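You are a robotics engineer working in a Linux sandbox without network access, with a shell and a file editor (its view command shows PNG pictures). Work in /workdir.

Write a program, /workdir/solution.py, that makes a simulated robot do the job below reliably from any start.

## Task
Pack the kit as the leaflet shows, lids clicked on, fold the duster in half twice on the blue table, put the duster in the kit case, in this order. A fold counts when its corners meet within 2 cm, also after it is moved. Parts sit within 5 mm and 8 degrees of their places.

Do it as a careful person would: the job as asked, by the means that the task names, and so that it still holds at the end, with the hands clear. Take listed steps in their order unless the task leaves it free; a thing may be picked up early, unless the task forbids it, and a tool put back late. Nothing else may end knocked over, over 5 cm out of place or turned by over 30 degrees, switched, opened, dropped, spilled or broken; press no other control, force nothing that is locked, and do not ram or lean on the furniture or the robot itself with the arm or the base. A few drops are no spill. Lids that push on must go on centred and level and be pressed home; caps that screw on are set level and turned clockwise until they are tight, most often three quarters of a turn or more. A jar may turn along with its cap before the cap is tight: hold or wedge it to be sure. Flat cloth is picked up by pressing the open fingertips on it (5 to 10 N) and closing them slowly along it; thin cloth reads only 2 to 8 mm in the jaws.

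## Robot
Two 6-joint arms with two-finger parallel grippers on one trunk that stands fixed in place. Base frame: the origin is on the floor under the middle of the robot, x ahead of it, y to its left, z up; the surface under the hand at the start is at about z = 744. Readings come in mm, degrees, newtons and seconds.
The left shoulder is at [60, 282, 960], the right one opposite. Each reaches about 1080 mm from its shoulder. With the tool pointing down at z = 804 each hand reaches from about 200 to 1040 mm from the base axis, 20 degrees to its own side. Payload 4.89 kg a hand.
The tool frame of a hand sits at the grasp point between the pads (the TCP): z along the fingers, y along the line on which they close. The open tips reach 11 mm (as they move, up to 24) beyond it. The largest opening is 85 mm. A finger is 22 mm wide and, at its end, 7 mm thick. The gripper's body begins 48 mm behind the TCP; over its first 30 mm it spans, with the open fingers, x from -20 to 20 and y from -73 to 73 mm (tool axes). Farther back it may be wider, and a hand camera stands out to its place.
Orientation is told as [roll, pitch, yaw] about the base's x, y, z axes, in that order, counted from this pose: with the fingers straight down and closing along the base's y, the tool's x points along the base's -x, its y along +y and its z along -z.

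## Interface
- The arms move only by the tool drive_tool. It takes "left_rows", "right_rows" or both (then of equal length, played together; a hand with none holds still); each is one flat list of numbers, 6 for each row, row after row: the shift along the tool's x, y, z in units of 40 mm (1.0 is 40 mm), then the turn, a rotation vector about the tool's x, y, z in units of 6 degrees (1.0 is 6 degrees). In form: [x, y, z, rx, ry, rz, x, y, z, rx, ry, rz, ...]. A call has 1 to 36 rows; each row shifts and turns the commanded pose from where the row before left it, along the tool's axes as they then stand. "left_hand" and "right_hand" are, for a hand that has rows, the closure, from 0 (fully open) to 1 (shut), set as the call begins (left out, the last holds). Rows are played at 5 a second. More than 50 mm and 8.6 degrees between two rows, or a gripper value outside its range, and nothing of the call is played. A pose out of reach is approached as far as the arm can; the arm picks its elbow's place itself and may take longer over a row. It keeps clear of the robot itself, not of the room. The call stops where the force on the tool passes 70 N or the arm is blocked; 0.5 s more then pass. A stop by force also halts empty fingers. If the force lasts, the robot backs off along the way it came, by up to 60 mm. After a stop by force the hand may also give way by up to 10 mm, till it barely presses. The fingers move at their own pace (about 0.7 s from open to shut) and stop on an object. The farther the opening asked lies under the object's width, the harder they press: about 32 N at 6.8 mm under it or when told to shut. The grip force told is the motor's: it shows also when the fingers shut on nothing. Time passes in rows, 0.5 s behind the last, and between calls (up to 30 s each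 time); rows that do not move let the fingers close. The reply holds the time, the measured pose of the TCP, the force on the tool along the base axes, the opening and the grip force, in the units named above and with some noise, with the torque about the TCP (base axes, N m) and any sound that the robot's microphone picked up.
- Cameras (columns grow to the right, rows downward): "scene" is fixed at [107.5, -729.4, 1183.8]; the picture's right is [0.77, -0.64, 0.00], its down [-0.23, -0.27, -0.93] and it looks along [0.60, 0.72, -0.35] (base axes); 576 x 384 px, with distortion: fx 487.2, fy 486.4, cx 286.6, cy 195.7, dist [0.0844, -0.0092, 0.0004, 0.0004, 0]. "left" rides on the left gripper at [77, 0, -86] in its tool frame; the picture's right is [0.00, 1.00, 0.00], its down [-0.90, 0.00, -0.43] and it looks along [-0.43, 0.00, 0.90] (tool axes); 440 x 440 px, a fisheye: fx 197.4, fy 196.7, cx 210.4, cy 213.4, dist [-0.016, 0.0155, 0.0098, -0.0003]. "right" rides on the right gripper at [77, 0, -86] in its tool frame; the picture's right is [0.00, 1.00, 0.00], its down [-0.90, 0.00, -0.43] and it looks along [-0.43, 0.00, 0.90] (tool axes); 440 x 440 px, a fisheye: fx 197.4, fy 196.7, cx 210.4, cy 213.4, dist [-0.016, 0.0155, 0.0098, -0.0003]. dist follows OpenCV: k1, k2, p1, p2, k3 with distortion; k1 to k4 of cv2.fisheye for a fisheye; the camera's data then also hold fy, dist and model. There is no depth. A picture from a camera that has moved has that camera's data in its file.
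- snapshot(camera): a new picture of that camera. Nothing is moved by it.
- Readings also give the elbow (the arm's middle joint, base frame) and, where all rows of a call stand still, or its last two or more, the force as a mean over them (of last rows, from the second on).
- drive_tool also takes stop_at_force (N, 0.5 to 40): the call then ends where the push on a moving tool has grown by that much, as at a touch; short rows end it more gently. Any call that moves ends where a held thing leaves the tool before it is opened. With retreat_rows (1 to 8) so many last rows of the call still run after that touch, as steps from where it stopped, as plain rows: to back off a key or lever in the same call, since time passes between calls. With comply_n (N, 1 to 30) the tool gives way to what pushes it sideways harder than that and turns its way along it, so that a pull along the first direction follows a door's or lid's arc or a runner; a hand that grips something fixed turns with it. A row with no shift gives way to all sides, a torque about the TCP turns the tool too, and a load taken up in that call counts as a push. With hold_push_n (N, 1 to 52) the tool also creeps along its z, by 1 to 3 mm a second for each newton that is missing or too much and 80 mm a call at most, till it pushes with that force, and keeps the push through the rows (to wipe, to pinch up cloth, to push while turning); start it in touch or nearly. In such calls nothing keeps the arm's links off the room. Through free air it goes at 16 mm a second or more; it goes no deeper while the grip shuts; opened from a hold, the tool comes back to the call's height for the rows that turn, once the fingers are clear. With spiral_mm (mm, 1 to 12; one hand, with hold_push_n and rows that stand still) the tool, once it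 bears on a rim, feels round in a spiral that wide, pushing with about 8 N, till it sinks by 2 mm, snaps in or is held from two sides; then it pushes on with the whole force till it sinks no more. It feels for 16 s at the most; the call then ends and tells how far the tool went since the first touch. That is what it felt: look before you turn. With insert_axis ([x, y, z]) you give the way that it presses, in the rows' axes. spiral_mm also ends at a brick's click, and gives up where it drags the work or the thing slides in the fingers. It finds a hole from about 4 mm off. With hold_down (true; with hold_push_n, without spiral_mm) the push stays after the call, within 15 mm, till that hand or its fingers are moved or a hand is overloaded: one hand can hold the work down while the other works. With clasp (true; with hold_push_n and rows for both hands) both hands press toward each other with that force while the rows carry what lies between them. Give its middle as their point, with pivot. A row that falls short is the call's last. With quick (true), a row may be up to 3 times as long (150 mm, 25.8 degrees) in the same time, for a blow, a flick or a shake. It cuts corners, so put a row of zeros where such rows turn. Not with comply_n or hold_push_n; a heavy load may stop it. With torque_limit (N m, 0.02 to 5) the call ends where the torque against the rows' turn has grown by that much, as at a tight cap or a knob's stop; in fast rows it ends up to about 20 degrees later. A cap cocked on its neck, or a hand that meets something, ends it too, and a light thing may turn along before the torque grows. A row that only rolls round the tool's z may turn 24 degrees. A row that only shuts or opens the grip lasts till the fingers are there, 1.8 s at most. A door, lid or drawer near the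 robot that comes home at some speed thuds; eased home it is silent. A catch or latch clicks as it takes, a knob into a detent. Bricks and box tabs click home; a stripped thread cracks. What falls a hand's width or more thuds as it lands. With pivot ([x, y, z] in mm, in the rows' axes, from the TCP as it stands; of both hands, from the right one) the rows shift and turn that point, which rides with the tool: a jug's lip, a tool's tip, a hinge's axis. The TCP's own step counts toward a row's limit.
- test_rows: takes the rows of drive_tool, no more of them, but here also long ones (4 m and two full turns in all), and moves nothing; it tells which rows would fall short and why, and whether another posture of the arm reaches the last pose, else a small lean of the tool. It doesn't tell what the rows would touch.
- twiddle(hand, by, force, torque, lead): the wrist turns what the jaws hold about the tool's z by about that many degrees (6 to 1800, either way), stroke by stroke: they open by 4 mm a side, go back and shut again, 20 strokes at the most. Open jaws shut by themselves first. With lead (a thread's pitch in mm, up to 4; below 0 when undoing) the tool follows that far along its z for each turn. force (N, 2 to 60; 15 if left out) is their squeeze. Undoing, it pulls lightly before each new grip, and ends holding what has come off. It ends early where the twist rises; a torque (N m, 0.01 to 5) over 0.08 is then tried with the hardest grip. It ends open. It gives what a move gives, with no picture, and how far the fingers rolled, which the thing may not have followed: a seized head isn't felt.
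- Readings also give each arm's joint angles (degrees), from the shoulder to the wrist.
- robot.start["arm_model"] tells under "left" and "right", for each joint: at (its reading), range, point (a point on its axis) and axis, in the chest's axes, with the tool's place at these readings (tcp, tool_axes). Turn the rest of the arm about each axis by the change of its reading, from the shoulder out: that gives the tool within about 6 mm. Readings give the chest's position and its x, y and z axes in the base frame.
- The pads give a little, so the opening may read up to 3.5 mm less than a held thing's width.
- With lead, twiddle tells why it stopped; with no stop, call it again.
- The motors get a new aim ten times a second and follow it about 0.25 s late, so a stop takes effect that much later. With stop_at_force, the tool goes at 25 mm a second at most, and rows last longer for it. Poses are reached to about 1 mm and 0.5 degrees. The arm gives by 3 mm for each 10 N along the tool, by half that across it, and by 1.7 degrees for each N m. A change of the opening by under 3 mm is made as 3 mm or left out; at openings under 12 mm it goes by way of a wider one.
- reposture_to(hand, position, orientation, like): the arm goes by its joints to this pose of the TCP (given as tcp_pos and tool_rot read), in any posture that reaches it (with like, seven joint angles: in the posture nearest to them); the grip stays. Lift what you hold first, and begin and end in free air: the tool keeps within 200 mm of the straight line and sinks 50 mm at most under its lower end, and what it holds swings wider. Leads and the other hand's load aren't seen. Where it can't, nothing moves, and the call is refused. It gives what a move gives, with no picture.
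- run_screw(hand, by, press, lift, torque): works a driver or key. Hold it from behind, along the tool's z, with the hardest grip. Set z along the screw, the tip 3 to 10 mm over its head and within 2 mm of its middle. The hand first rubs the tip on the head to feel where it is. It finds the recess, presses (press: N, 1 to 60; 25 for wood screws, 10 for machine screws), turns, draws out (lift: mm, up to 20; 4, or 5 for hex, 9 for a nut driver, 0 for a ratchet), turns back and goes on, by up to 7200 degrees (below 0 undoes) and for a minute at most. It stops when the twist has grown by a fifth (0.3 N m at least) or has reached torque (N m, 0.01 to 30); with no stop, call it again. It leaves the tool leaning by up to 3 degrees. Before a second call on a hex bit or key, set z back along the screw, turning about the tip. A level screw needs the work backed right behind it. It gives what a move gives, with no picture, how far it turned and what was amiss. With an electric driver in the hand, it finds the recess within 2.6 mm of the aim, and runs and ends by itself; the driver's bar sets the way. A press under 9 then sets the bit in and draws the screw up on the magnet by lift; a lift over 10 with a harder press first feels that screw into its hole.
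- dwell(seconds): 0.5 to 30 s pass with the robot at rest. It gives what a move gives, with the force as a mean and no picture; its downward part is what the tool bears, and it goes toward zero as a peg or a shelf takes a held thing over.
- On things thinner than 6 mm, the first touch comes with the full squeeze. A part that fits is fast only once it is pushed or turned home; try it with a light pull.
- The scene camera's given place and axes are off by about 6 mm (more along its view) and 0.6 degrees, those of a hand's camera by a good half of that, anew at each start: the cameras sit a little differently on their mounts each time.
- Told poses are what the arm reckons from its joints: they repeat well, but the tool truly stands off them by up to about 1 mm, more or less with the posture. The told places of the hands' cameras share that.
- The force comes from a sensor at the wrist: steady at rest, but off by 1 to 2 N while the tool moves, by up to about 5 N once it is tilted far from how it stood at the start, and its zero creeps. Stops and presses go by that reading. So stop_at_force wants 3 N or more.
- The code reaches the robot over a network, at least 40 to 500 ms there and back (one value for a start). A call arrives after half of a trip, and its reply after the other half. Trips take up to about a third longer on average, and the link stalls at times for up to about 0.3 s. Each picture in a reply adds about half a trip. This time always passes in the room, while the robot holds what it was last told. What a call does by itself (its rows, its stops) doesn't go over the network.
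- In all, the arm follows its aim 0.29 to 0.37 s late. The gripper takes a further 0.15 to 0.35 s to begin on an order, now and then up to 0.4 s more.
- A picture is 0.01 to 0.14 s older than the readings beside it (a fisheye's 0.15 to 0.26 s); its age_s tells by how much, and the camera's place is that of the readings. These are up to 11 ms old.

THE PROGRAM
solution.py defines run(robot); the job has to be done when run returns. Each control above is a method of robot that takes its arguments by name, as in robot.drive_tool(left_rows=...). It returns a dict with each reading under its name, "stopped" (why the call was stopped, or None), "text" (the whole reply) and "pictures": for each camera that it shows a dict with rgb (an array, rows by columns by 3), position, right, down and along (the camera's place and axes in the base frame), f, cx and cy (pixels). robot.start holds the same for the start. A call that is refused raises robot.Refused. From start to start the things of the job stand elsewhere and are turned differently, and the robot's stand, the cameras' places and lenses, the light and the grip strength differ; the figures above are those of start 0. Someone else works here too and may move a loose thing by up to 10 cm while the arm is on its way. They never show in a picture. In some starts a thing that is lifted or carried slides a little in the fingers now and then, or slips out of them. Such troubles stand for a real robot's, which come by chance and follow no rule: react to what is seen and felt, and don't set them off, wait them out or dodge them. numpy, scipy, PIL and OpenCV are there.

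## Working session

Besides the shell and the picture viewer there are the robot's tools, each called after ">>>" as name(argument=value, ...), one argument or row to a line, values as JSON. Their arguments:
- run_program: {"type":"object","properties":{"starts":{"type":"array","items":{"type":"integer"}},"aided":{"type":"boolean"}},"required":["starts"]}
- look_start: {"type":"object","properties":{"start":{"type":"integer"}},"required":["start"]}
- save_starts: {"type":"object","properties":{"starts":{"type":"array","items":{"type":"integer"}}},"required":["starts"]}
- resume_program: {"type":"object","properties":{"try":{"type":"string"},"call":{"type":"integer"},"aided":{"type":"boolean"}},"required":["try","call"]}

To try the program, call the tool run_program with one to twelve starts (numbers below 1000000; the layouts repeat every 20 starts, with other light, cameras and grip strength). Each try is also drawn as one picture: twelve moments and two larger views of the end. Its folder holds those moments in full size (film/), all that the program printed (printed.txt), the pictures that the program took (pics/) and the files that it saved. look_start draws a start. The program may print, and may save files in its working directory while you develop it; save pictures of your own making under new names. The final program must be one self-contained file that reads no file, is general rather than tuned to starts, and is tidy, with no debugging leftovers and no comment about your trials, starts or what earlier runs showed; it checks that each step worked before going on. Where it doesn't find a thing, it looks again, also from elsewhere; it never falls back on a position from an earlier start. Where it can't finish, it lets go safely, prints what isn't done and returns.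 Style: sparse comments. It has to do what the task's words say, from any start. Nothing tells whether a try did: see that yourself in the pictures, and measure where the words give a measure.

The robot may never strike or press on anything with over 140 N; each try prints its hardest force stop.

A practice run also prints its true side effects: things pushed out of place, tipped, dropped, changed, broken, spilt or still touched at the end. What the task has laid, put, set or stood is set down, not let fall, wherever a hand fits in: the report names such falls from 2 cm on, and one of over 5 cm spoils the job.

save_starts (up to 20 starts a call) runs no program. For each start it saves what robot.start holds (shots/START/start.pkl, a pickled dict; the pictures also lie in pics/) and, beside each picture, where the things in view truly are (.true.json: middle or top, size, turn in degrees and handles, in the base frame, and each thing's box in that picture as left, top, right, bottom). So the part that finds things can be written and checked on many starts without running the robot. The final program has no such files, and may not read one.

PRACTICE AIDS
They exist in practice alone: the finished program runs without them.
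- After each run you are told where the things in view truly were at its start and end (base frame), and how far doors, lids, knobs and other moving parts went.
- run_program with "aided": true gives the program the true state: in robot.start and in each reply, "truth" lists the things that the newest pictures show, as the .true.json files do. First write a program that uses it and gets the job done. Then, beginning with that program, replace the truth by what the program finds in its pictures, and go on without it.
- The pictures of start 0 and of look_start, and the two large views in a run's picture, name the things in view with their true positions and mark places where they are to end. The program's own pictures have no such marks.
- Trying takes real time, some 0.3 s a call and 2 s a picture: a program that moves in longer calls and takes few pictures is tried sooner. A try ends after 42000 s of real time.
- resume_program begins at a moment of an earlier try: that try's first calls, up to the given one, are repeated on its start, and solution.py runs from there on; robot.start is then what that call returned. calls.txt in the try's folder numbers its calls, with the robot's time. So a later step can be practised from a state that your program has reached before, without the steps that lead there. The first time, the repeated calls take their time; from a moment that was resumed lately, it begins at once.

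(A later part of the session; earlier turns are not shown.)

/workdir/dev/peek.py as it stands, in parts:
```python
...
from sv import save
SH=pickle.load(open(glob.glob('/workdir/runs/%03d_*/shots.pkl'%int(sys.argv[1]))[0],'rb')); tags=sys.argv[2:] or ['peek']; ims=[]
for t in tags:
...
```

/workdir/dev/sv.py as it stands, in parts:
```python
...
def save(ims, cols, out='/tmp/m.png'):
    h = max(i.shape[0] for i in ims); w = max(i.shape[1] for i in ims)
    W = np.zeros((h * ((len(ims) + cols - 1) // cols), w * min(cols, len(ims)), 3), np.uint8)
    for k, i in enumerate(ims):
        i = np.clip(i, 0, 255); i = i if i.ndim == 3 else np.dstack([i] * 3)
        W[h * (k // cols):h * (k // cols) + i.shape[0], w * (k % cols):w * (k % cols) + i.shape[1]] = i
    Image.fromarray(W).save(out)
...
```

```bash
cd /workdir && ls -ld --time-style=full-iso runs/05[89]* runs/06* | cut -c40-
python3 - <<'E'
import glob,re
for d in sorted(glob.glob('/workdir/runs/04[6-9]*')+glob.glob('/workdir/runs/0[56]*')):
    L=open(d+'/log.txt').read().split('\n')
    for i,l in enumerate(L):
        if l.startswith('SHAPE 2'):
            s=L[i-1]; dd=[int(x) for x in re.findall(r'\d\d:(\d+)',s)]
            n=[[round(float(x),1) for x in g.split()] for g in re.findall(r'\[([^\[\]]*?)\]',l)]; ln=float(l.split()[-1])
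            if len(n)>3: print(d[14:],s.split()[1],'true',max(dd),'sides',[round(x-ln/2) for x in n[0]],'share',min(n[1]),'miss',[round(x) for x in n[2]],'excess',[round(x-ln/2) for x in n[3]])
E
```

```text
4 20:57:56.473208078 +0000 runs/058_start72
4 21:13:14.141246784 +0000 runs/059_start72
4 21:22:57.181271375 +0000 runs/060_start72
4 21:32:28.305295464 +0000 runs/061_start72
046_start72 8 true 126 sides [49, 9, 1, 25] share 0.2 miss [47, 10, 1, 1] excess [41, 49]
046_start73 7 true 6 sides [5, 1, 4, 4] share 1.0 miss [4, 2, 4, 2] excess [5, 6]
046_start73 8 true 7 sides [6, 1, 2, 6] share 1.0 miss [2, 2, 2, 2] excess [8, 8]
046_start73 9 true 8 sides [2, 1, 2, 0] share 1.0 miss [3, 2, 5, 3] excess [3, 4]
046_start73 10 true 7 sides [2, 1, 2, 0] share 1.0 miss [3, 2, 6, 3] excess [3, 4]
046_start75 7 true 16 sides [5, 1, 3, 6] share 1.0 miss [7, 2, 3, 3] excess [6, 7]
046_start75 8 true 18 sides [7, 2, 1, 6] share 1.0 miss [5, 2, 3, 2] excess [8, 9]
046_start75 9 true 16 sides [-1, 0, 9, 7] share 0.8 miss [3, 4, 11, 10] excess [7, 9]
046_start75 10 true 15 sides [-1, 0, 8, 6] share 0.9 miss [2, 4, 11, 9] excess [7, 9]
046_start76 10 true 115 sides [63, 5, 44, 49] share 0.2 miss [65, 2, 7, 38] excess [40, 55]
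046_start77 8 true 129 sides [69, 16, 32, 37] share 0.2 miss [68, 4, 17, 26] excess [41, 56]
046_start77 9 true 157 sides [1, 57, 16, 43] share 0.3 miss [40, 10, 58, 2] excess [7, 60]
046_start78 6 true 24 sides [3, 1, 5, 5] share 1.0 miss [5, 1, 2, 2] excess [6, 6]
046_start78 7 true 27 sides [6, 1, 2, 7] share 1.0 miss [5, 0, 2, 1] excess [6, 9]
046_start78 8 true 19 sides [2, 2, 3, 1] share 1.0 miss [3, 4, 6, 2] excess [4, 5]
046_start78 9 true 19 sides [2, 2, 4, 1] share 1.0 miss [3, 4, 6, 2] excess [4, 5]
046_start79 13 true 20 sides [13, -1, 7, 4] share 1.0 miss [10, 3, 4, 4] excess [6, 13]
046_start79 14 true 21 sides [15, 0, 2, 3] share 0.9 miss [11, 4, 3, 3] excess [11, 15]
046_start79 15 true 19 sides [-4, 3, 9, 12] share 1.0 miss [3, 3, 3, 12] excess [7, 11]
046_start80 5 true 9 sides [6, 1, 3, 1] share 1.0 miss [3, 2, 3, 2] excess [3, 8]
046_start80 6 true 9 sides [7, 3, 1, 3] share 1.0 miss [4, 2, 2, 3] excess [6, 7]
046_start80 7 true 5 sides [-1, -1, 1, 2] share 1.0 miss [3, 2, 4, 3] excess [2, 4]
046_start80 8 true 5 sides [-1, 0, 2, 2] share 1.0 miss [3, 2, 5, 3] excess [2, 4]
046_start84 6 true 27 sides [16, -7, 2, 17] share 0.9 miss [15, 1, 3, 2] excess [14, 15]
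046_start84 7 true 27 sides [12, -6, 1, 17] share 0.9 miss [16, 1, 2, 3] excess [11, 15]
046_start84 8 true 27 sides [14, -5, 1, 16] share 0.8 miss [16, 1, 1, 2] excess [11, 15]
046_start84 9 true 22 sides [-5, 1, 7, 10] share 1.0 miss [2, 2, 1, 10] excess [6, 10]
046_start84 10 true 22 sides [-4, 1, 6, 9] share 0.9 miss [1, 2, 1, 10] excess [6, 9]
046_start85 9 true 12 sides [5, 0, 4, 6] share 1.0 miss [8, 2, 4, 1] excess [6, 7]
046_start85 10 true 13 sides [8, 0, 1, 7] share 1.0 miss [8, 2, 2, 2] excess [8, 10]
046_start85 11 true 11 sides [1, 1, 4, 4] share 1.0 miss [3, 4, 2, 9] excess [5, 7]
046_start85 12 true 11 sides [0, 1, 5, 4] share 1.0 miss [3, 4, 3, 9] excess [4, 7]
047_start72 1 true 13 sides [7, -1, 3, 4] share 1.0 miss [5, 4, 2, 2] excess [4, 8]
048_start72 1 true 20 sides [3, -1, 5, 9] share 0.9 miss [9, 3, 2, 3] excess [6, 8]
049_start72 1 true 111 sides [59, -3, 36, 40] share 0.2 miss [62, 1, 3, 27] excess [34, 49]
050_start72 1 true 110 sides [68, -4, 33, 44] share 0.2 miss [70, 2, 3, 22] excess [33, 53]
051_start72 1 true 123 sides [47, 13, -1, -4] share 0.3 miss [32, 14, 2, 2] excess [35, 46]
054_start72 1 true 78 sides [16, 8, 2, 46] share 0.4 miss [45, 5, 4, 3] excess [24, 35]
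055_start72 1 true 15 sides [9, -2, 3, 5] share 1.0 miss [6, 3, 2, 2] excess [5, 9]
057_start102 7 true 16 sides [13, -2, 4, 4] share 1.0 miss [8, 4, 3, 4] excess [3, 11]
057_start102 8 true 17 sides [16, -1, 2, 6] share 1.0 miss [10, 4, 2, 3] excess [6, 14]
057_start102 9 true 19 sides [6, 4, 15, -1] share 1.0 miss [5, 3, 9, 3] excess [5, 16]
057_start103 7 true 17 sides [4, 1, 3, 5] share 1.0 miss [6, 3, 3, 2] excess [5, 6]
057_start103 8 true 17 sides [6, 1, 2, 6] share 1.0 miss [9, 2, 2, 1] excess [7, 7]
057_start103 9 true 8 sides [1, 5, 1, 3] share 1.0 miss [2, 6, 3, 3] excess [3, 6]
057_start121 6 true 11 sides [8, -1, 3, 2] share 1.0 miss [4, 3, 3, 4] excess [3, 7]
057_start121 7 true 11 sides [9, 0, 0, 3] share 1.0 miss [4, 3, 2, 4] excess [5, 9]
057_start121 8 true 12 sides [9, 1, 1, 2] share 1.0 miss [2, 4, 1, 4] excess [4, 10]
057_start121 9 true 12 sides [9, 1, 1, 2] share 1.0 miss [3, 4, 2, 4] excess [3, 10]
057_start121 10 true 13 sides [9, 1, 1, 2] share 1.0 miss [2, 4, 1, 4] excess [4, 9]
057_start121 11 true 13 sides [9, 1, 1, 2] share 1.0 miss [3, 4, 1, 4] excess [4, 9]
057_start121 12 true 13 sides [9, 1, 1, 3] share 1.0 miss [5, 4, 2, 4] excess [4, 9]
057_start121 13 true 16 sides [2, -1, 2, 4] share 1.0 miss [4, 3, 4, 5] excess [3, 4]
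057_start86 6 true 7 sides [6, -1, 4, 3] share 1.0 miss [4, 2, 3, 4] excess [3, 8]
057_start86 7 true 13 sides [8, -1, 2, 5] share 1.0 miss [7, 1, 3, 4] excess [7, 8]
057_start86 8 true 11 sides [4, 3, 1, 3] share 1.0 miss [4, 5, 4, 4] excess [5, 5]
057_start87 7 true 28 sides [7, -3, 4, 20] share 1.0 miss [20, 4, 3, 6] excess [7, 17]
057_start88 13 true 58 sides [5, 0, 6, 39] share 0.7 miss [38, 1, 5, 6] excess [7, 27]
057_start88 21 true 25 sides [8, -3, 5, 7] share 0.9 miss [7, 6, 4, 5] excess [6, 9]
057_start89 8 true 13 sides [5, 3, 5, 3] share 1.0 miss [2, 4, 4, 2] excess [5, 8]
057_start89 9 true 15 sides [6, 3, 4, 4] share 1.0 miss [1, 4, 2, 2] excess [6, 8]
057_start89 10 true 11 sides [2, 2, 1, 2] share 1.0 miss [4, 3, 3, 5] excess [4, 4]
057_start90 11 true 33 sides [9, -2, 0, 10] share 1.0 miss [7, 5, 3, 5] excess [9, 10]
057_start90 12 true 32 sides [7, 1, -2, 10] share 1.0 miss [6, 6, 2, 5] excess [9, 10]
057_start90 13 true 102 sides [19, -9, -2, 10] share 0.5 miss [11, 18, 2, 6] excess [7, 33]
057_start91 7 true 15 sides [9, -3, 2, 7] share 1.0 miss [6, 3, 3, 5] excess [7, 9]
057_start91 8 true 16 sides [7, 0, 0, 5] share 1.0 miss [5, 3, 2, 4] excess [5, 9]
057_start91 9 true 13 sides [-3, 1, 8, 8] share 1.0 miss [3, 1, 4, 8] excess [7, 8]
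057_start92 5 true 12 sides [3, 1, 5, 4] share 1.0 miss [6, 0, 3, 2] excess [5, 6]
057_start92 6 true 12 sides [6, 2, 3, 3] share 1.0 miss [8, 1, 2, 2] excess [5, 7]
057_start92 7 true 7 sides [2, 0, 4, 2] share 1.0 miss [3, 2, 6, 3] excess [3, 5]
057_start94 7 true 63 sides [25, 2, 0, 47] share 0.8 miss [50, 0, 4, 4] excess [18, 34]
057_start94 20 true 30 sides [13, -3, 7, 6] share 1.0 miss [9, 3, 5, 6] excess [7, 13]
057_start96 9 true 47 sides [20, -2, 4, 41] share 0.7 miss [38, 2, 11, 4] excess [13, 30]
059_start72 1 true 10 sides [7, 2, 2, 3] share 1.0 miss [4, 5, 2, 3] excess [4, 6]
060_start72 1 true 21 sides [9, -3, 4, 9] share 1.0 miss [7, 3, 3, 2] excess [9, 9]
061_start72 1 true 26 sides [17, -7, 4, 15] share 0.9 miss [16, 4, 3, 4] excess [10, 15]
```

```bash
cd /workdir/dev && cat sv.py && python3 - <<'E'
import cv2
from sv import save
ims=[]
for k,ns in ((86,(6,8)),(87,(7,)),(88,(21,)),(90,(11,13)),(91,(7,9)),(94,(20,)),(102,(7,9)),(103,(7,9)),(121,(6,13))):
    for n in ns:
        im=cv2.imread(f'/workdir/runs/057_start{k}/top{n:02d}.png')[100:360,100:360,::-1]; im=cv2.resize(im,None,fx=1.4,fy=1.4); cv2.putText(im,f'{k}/{n}',(2,14),0,.5,(255,255,255)); ims.append(im)
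save(ims,5)
E
```

```text
import pickle, glob, numpy as np, cv2, sys
from PIL import Image
def survey(k): return pickle.load(open(glob.glob(f'/workdir/runs/*_start{k}/survey.pkl')[0], 'rb'))
def save(ims, cols, out='/tmp/m.png'):
    h = max(i.shape[0] for i in ims); w = max(i.shape[1] for i in ims)
    W = np.zeros((h * ((len(ims) + cols - 1) // cols), w * min(cols, len(ims)), 3), np.uint8)
    for k, i in enumerate(ims):
        i = np.clip(i, 0, 255); i = i if i.ndim == 3 else np.dstack([i] * 3)
        W[h * (k // cols):h * (k // cols) + i.shape[0], w * (k % cols):w * (k % cols) + i.shape[1]] = i
    Image.fromarray(W).save(out)
def zoom(rgb, x0, y0, x1, y1, k, pts=(), gain=1.5):
    M = np.array([[k, 0, -k * x0], [0, k, -k * y0]], float)
    im = cv2.warpAffine(np.clip(rgb * float(gain), 0, 255).astype(np.uint8), M, (int((x1 - x0) * k), int((y1 - y0) * k)), flags=cv2.INTER_CUBIC)
    for j, P in enumerate(pts):
        for u in np.reshape(P, (-1, 2)):
            if np.isfinite(u).all(): cv2.circle(im, (int(round((u[0] - x0) * k)), int(round((u[1] - y0) * k))), 1, [(255, 0, 0), (0, 255, 0), (255, 255, 0)][j % 3], -1)
    return im
```

View /tmp/m.png

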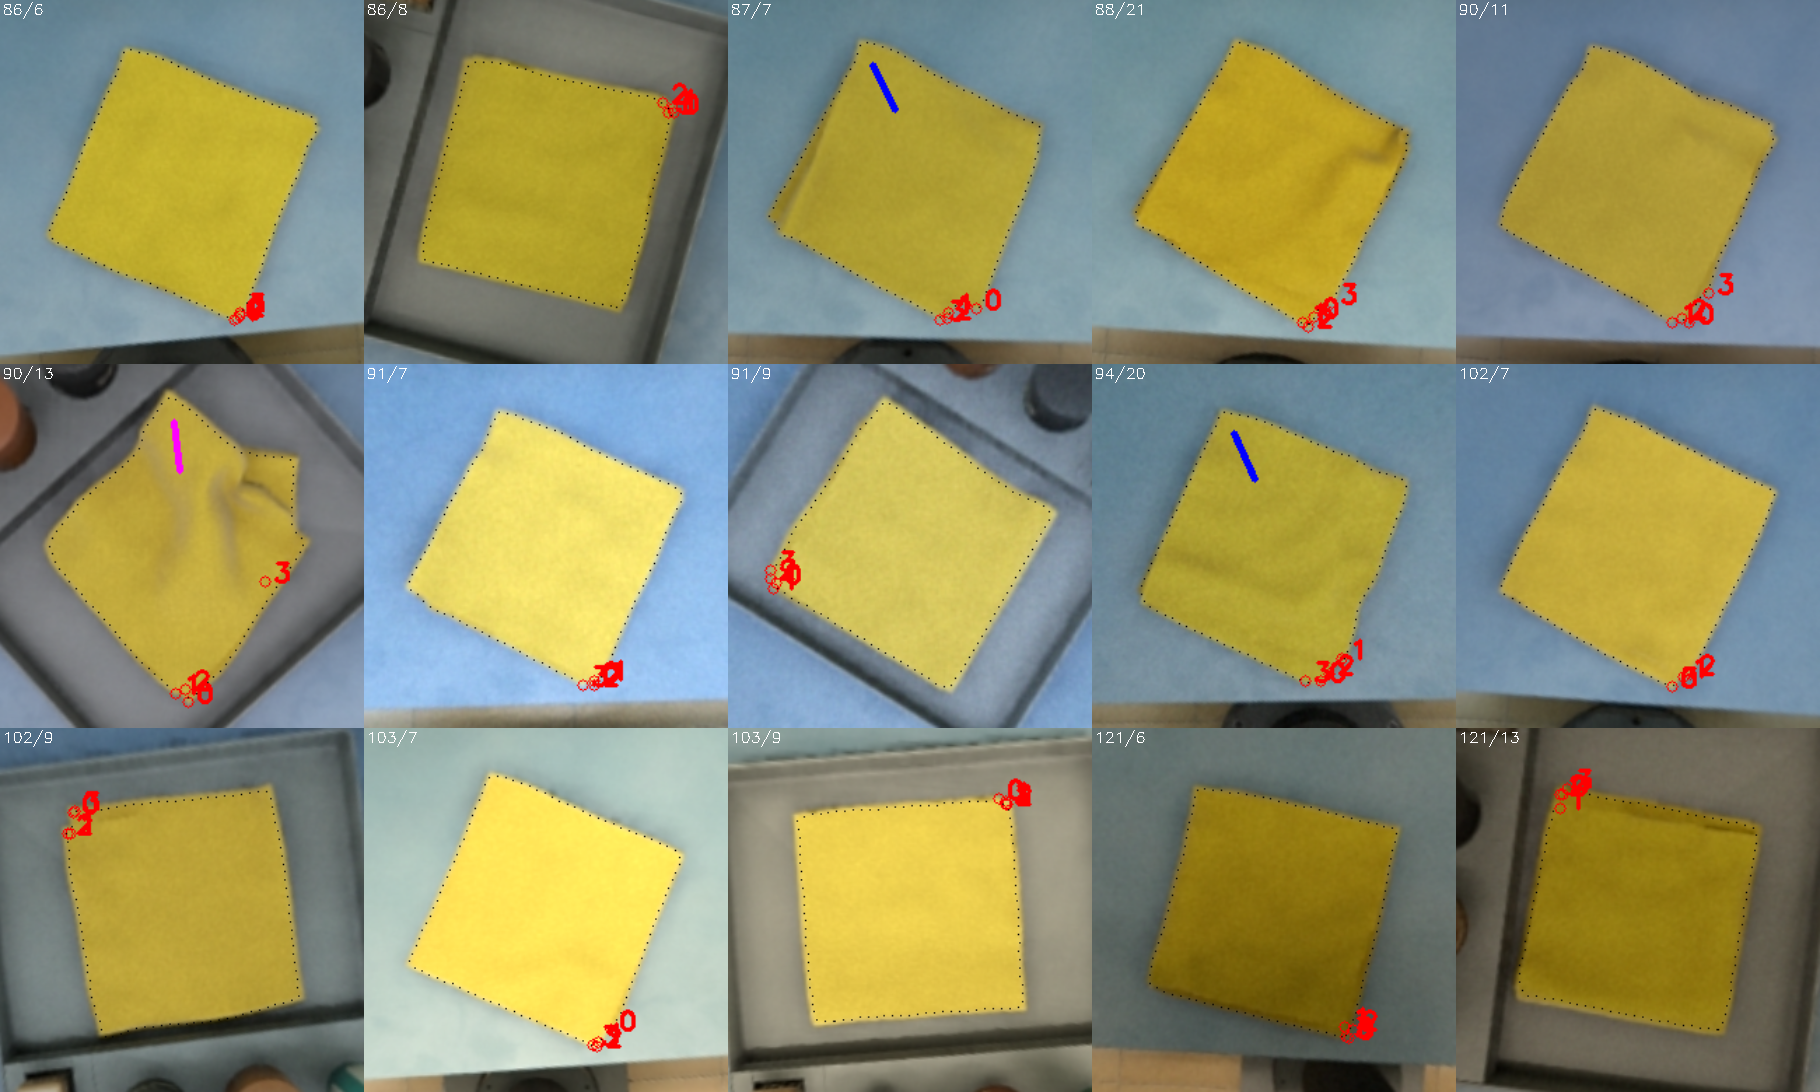

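```bash
cd /workdir && awk '/^SHEET 7/,/^SHEET 9/' runs/057_start121/log.txt | cut -c1-210 | sed 's/  */ /g'; grep -E "^SHEET (9|1[0-2]) " runs/057_start121/log.txt | cut -c1-100; grep SURVEY runs/057_start121/log.txt; cd dev; python3 - <<'E'
import cv2
from sv import save
ims=[]
for k,ns in ((87,(14,15,16,17,18,19)),(88,(16,17)),(90,(3,4,19,20,21)),(96,(19,20)),(121,(8,10,12))):
    for n in ns:
        im=cv2.imread(f'/workdir/runs/057_start{k}/top{n:02d}.png')[40:420,40:420,::-1]; im=cv2.resize(im,None,fx=.8,fy=.8,interpolation=cv2.INTER_AREA); cv2.putText(im,f'{k}/{n}',(2,14),0,.5,(255,255,255)); ims.append(im)
save(ims,6)
E
```

```text
SHEET 7 True 22450 [[-22, 12, 3], [-14, 15, 11], [-16, 9, 1], [-20, 14, 2]] 10:11 20:7 21:11 30:2 31:10 32:6 0.27
SHAPE 2 [156.01 147.36 147.09 149.79] [1.01 1.02 1.02 1.02] [4.19 3.18 1.99 3.49] [151.58 155.95] 294.19
 837.4 left_hand=0.00 right_han=0.00 l [379.6, 570.8, 985.9] [0.4, -0.1, -0.3] F[-0.1, 1.0, 0.2] w85.1 r [396.3, 131.4, 902.9] [0.2, 0.2, -11.2] F[0.1, 1.4, -0.4] w85.1
 839.8 r [396.4, 130.7, 764.7] [0.1, 0.2, -11.1] F[0.3, 1.2, -0.1] w85.1
 842.3 stop_at_f=3.00 r [396.4, 130.9, 753.5] [0.1, 0.2, -11.1] F[0.2, 0.9, 0.9] w85.1 stopped in row 9 (right hand): the force on the tool changed by as much as was asked; the commanded pose now l
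 843.4 r [396.6, 130.7, 754.5] [0.1, 0.2, -11.1] F[0.3, 0.9, -0.1] w85.1
 845.6 r [372.1, 135.1, 755.0] [0.1, 0.2, -11.1] F[0.8, 0.9, -0.1] w85.1
 846.7 r [382.0, 133.7, 759.1] [0.1, 0.3, -11.1] F[0.3, 1.2, -0.6] w85.1
 848.2 r [381.5, 133.6, 865.7] [0.2, 0.2, -11.1] F[0.2, 1.3, -0.6] w85.1
 849.7 left_hand=0.00 right_han=0.00 l [380.3, 588.8, 986.5] [-0.1, 0.0, 0.1] F[0.0, 0.6, 0.4] w85.1 r [352.3, 148.8, 946.9] [-0.3, -0.1, -4.7] F[0.1, 1.2, -0.7] w85.1
 #62 right
SHEET 8 True 22587 [[-23, 12, 2], [-16, 15, 10], [-17, 9, -1], [-22, 14, 0]] 10:11 20:7 21:12 30:3 31:11 32:7 0.26
SHAPE 2 [156.23 148.04 148.1 149.52] [1.01 1.01 1.02 1.02] [1.92 3.46 0.88 3.8 ] [150.93 157.02] 294.19
 851.4 left_hand=0.00 right_han=0.00 l [379.5, 570.6, 986.2] [0.0, 0.0, 0.0] F[0.7, 1.5, 0.6] w85.1 r [396.4, 130.7, 902.5] [0.1, 0.0, -11.2] F[0.1, 1.2, 0.1] w85.1
 853.9 r [396.5, 131.2, 765.1] [0.1, -0.1, -11.2] F[0.4, 1.2, 0.3] w85.1
 856.4 stop_at_f=3.00 r [396.5, 131.4, 753.8] [0.1, -0.1, -11.2] F[0.2, 1.0, 1.1] w85.1 stopped in row 9 (right hand): the force on the tool changed by as much as was asked; the commanded pose now l
 857.5 r [396.4, 131.7, 754.8] [0.1, -0.1, -11.2] F[0.4, 1.1, -0.2] w85.1
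 859.8 r [371.9, 135.9, 755.0] [0.1, -0.2, -11.2] F[0.9, 1.1, -0.3] w85.1
 860.8 r [382.6, 133.8, 758.9] [0.1, -0.1, -11.2] F[-0.1, 0.9, -0.5] w85.1
 862.3 r [382.7, 134.1, 866.3] [0.1, -0.2, -11.2] F[0.3, 1.4, -0.9] w85.1
 863.8 left_hand=0.00 right_han=0.00 l [379.3, 588.9, 986.6] [-0.1, 0.0, 0.0] F[0.9, 0.7, 0.3] w85.1 r [352.8, 149.4, 947.0] [-0.2, 0.1, -4.7] F[0.1, 1.5, -0.6] w85.1
 #63 right
SHEET 9 True 22476 [[-23, 12, 2], [-16, 15, 10], [-17, 9, -1], [-22, 14, 0]] 10:11 20:7 21:12 30:3 31:11 32:7 0.26
SHEET 9 True 22476 [[-23, 12, 2], [-16, 15, 10], [-17, 9, -1], [-22, 14, 0]] 10:11 20:7 21:12 30:3 3
SHEET 10 True 22471 [[-24, 12, 1], [-17, 15, 10], [-18, 9, -2], [-23, 14, -1]] 10:11 20:7 21:13 30:2
SHEET 11 True 22556 [[-24, 12, 1], [-17, 15, 10], [-18, 9, -2], [-23, 14, -1]] 10:11 20:7 21:13 30:2
SHEET 12 True 22536 [[-24, 12, 1], [-17, 15, 10], [-18, 9, -2], [-23, 14, -1]] 10:11 20:7 21:13 30:2
SURVEY dz -1.13 case [0.12 0.64] -0.08 ds 0.14 front [ 4.54 -4.17] -0.01 719.39 1308.78 parts [3, 2, 3, 1, 7, 2, 1]
SURVEY dz -1.13 case [0.45 0.76] -0.02 ds 0.14 front [ 4.54 -4.17] -0.01 719.39 1308.78 parts [1, 3, 2, 0, 0, 2]
```

View /tmp/m.png

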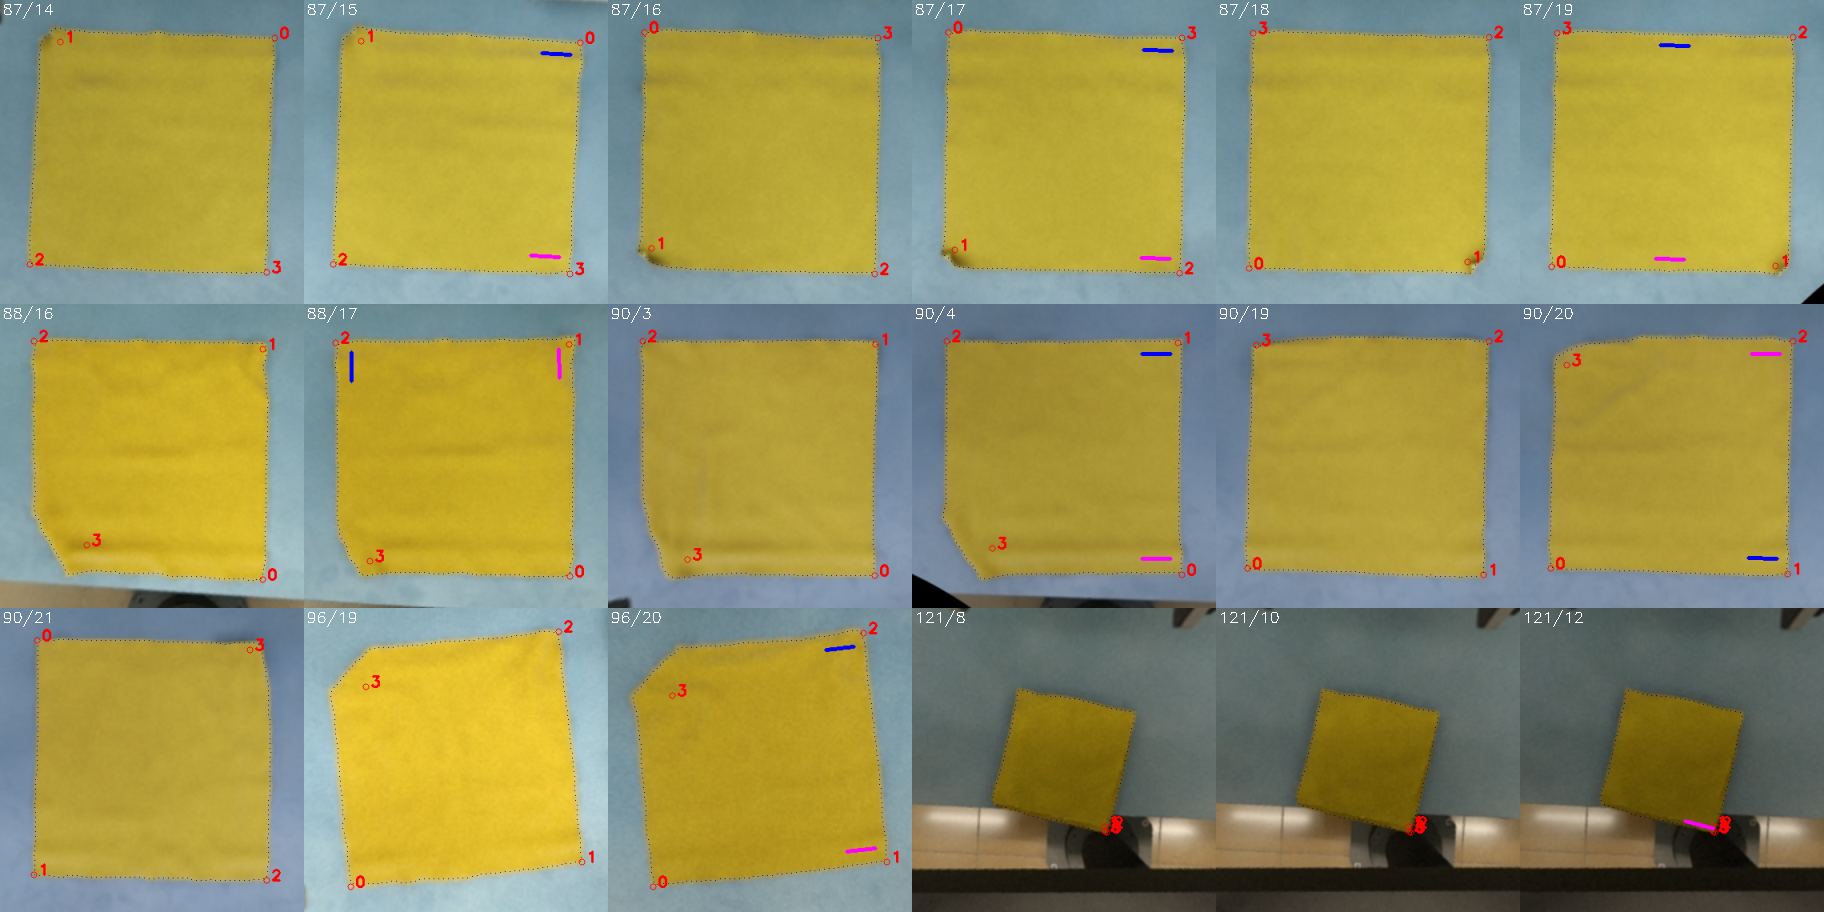

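```bash
cd /workdir && cat > dev/shp.py <<'E'
"""shp.py FOLDS RUN.. : outline features against the true corner gaps"""
import glob,re,sys
F=sys.argv[1]; rows=[]
for d in sorted(sum([glob.glob('/workdir/runs/%03d_*'%int(r)) for r in sys.argv[2:]],[])):
    L=open(d+'/log.txt').read().split('\n'); plan=None
    for i,l in enumerate(L):
        if l.startswith('PLAN'): plan=l.split()[1]
        if l.startswith('TROUBLE'): plan=None
        if l.startswith('SHAPE '+F[0]):
            s=L[i-1]; dd=sorted(int(x) for x in re.findall(r'\d\d:(\d+)',s))
            n=[[round(float(x),1) for x in g.split()] for g in re.findall(r'\[([^\[\]]*?)\]',l)]; ln=float(l.split()[-1]); W=[ln/2,ln/2,ln*(3-int(F[0]))/2,ln*(3-int(F[0]))/2]
            if dd and plan==('stow' if F=='2s' else 'fold'): rows.append((dd[1] if F=='1' else dd[-1],d[14:].replace('_start','/')+'/'+s.split()[1],'area %.1f'%(100*int(s.split()[3])/W[0]/W[2]-100),'sides',[round(x-w) for x,w in zip(sorted(n[0]),W)],'miss',round(max(n[2])),'ex',[round(x-w) for x,w in zip(n[3],W[1:3])]))
            plan=None
for r in sorted(rows): print(*[str(x).replace(', ',',') for x in r])
E
python3 dev/shp.py 1 46 57; python3 dev/shp.py 2 46 47 48 55 57 59 60 61 | head -24; grep -h -B3 "^PLAN stow" runs/046*/log.txt runs/057*/log.txt | grep SHEET | grep -o "\[\[.*\]\]" | python3 -c "
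import sys
print([sorted(c[0] for c in eval(l))[::3] for l in sys.stdin])"
```

```text
2 046/73/6 area 0.8 sides [-1,0,3,4] miss 3 ex [2,6]
2 057/90/7 area 0.5 sides [-2,0,3,4] miss 5 ex [1,6]
3 046/84/5 area 1.3 sides [-1,0,3,6] miss 5 ex [2,9]
3 057/103/6 area 1.0 sides [0,0,2,5] miss 5 ex [3,7]
3 057/88/19 area 2.0 sides [1,1,5,5] miss 6 ex [3,9]
3 057/88/9 area 1.0 sides [0,0,3,5] miss 6 ex [3,7]
4 046/85/8 area 1.6 sides [0,1,2,7] miss 6 ex [3,10]
4 057/102/5 area 1.5 sides [0,1,2,5] miss 4 ex [3,6]
5 046/77/15 area 2.7 sides [1,1,6,8] miss 5 ex [3,11]
5 057/89/7 area 2.5 sides [0,1,5,8] miss 5 ex [4,10]
5 057/91/4 area 1.0 sides [-1,-1,5,8] miss 11 ex [3,10]
5 057/96/14 area 1.6 sides [0,0,3,5] miss 6 ex [3,8]
6 057/86/5 area 1.8 sides [0,0,5,6] miss 5 ex [3,8]
6 057/92/4 area 2.1 sides [1,1,4,7] miss 7 ex [3,8]
6 057/96/5 area 1.2 sides [0,0,4,4] miss 5 ex [3,7]
7 046/72/7 area 1.7 sides [1,1,2,5] miss 5 ex [4,7]
7 046/75/6 area 0.9 sides [0,0,3,3] miss 4 ex [3,6]
7 057/87/20 area 0.6 sides [-2,0,2,5] miss 4 ex [2,7]
7 057/94/17 area 1.5 sides [0,0,3,7] miss 5 ex [3,9]
8 046/77/7 area 1.8 sides [0,0,3,8] miss 6 ex [4,10]
8 057/87/5 area 0.5 sides [-1,0,2,3] miss 3 ex [2,6]
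9 046/80/4 area 1.4 sides [-1,1,3,6] miss 6 ex [3,7]
10 057/94/4 area 1.2 sides [-1,1,4,4] miss 3 ex [3,7]
13 057/121/5 area -0.5 sides [-3,0,2,3] miss 4 ex [2,6]
19 046/78/5 area 1.6 sides [-1,1,2,7] miss 6 ex [5,8]
19 046/79/12 area 1.6 sides [0,0,5,5] miss 5 ex [3,9]
23 046/76/9 area 2.3 sides [0,1,5,6] miss 4 ex [4,9]
6 046/73/7 area 4.6 sides [1,4,4,5] miss 4 ex [5,6]
7 057/86/6 area 3.7 sides [-1,3,4,6] miss 4 ex [3,8]
9 046/80/5 area 4.0 sides [1,1,3,6] miss 3 ex [3,8]
10 059/72/1 area 4.2 sides [2,2,3,7] miss 5 ex [4,6]
11 057/121/6 area 3.5 sides [-1,2,3,8] miss 4 ex [3,7]
12 046/85/9 area 4.5 sides [0,4,5,6] miss 8 ex [6,7]
12 057/92/5 area 4.3 sides [1,3,4,5] miss 6 ex [5,6]
13 047/72/1 area 4.3 sides [-1,3,4,7] miss 5 ex [4,8]
13 057/89/8 area 5.4 sides [3,3,5,5] miss 4 ex [5,8]
15 055/72/1 area 5.1 sides [-2,3,5,9] miss 6 ex [5,9]
15 057/91/7 area 4.6 sides [-3,2,7,9] miss 6 ex [7,9]
16 046/75/7 area 4.9 sides [1,3,5,6] miss 7 ex [6,7]
16 057/102/7 area 5.8 sides [-2,4,4,13] miss 8 ex [3,11]
17 057/103/7 area 4.1 sides [1,3,4,5] miss 6 ex [5,6]
20 046/79/13 area 6.8 sides [-1,4,7,13] miss 10 ex [6,13]
20 048/72/1 area 4.6 sides [-1,3,5,9] miss 9 ex [6,8]
21 060/72/1 area 6.0 sides [-3,4,9,9] miss 7 ex [9,9]
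24 046/78/6 area 4.8 sides [1,3,5,5] miss 5 ex [6,6]
25 057/88/21 area 5.0 sides [-3,5,7,8] miss 7 ex [6,9]
26 061/72/1 area 8.5 sides [-7,4,15,17] miss 16 ex [10,15]
27 046/84/6 area 7.8 sides [-7,2,16,17] miss 15 ex [14,15]
28 057/87/7 area 7.2 sides [-3,4,7,20] miss 20 ex [7,17]
30 057/94/20 area 6.6 sides [-3,6,7,13] miss 9 ex [7,13]
33 057/90/11 area 5.1 sides [-2,0,9,10] miss 7 ex [9,10]
[[-25, -20], [-26, -15], [-28, -19], [-20, -8], [-25, -18], [-18, -11], [-24, -19], [-23, -13], [-27, -16], [-24, -17], [-30, -23], [-27, -20], [-24, -6], [-26, -20], [-25, -17]]
```

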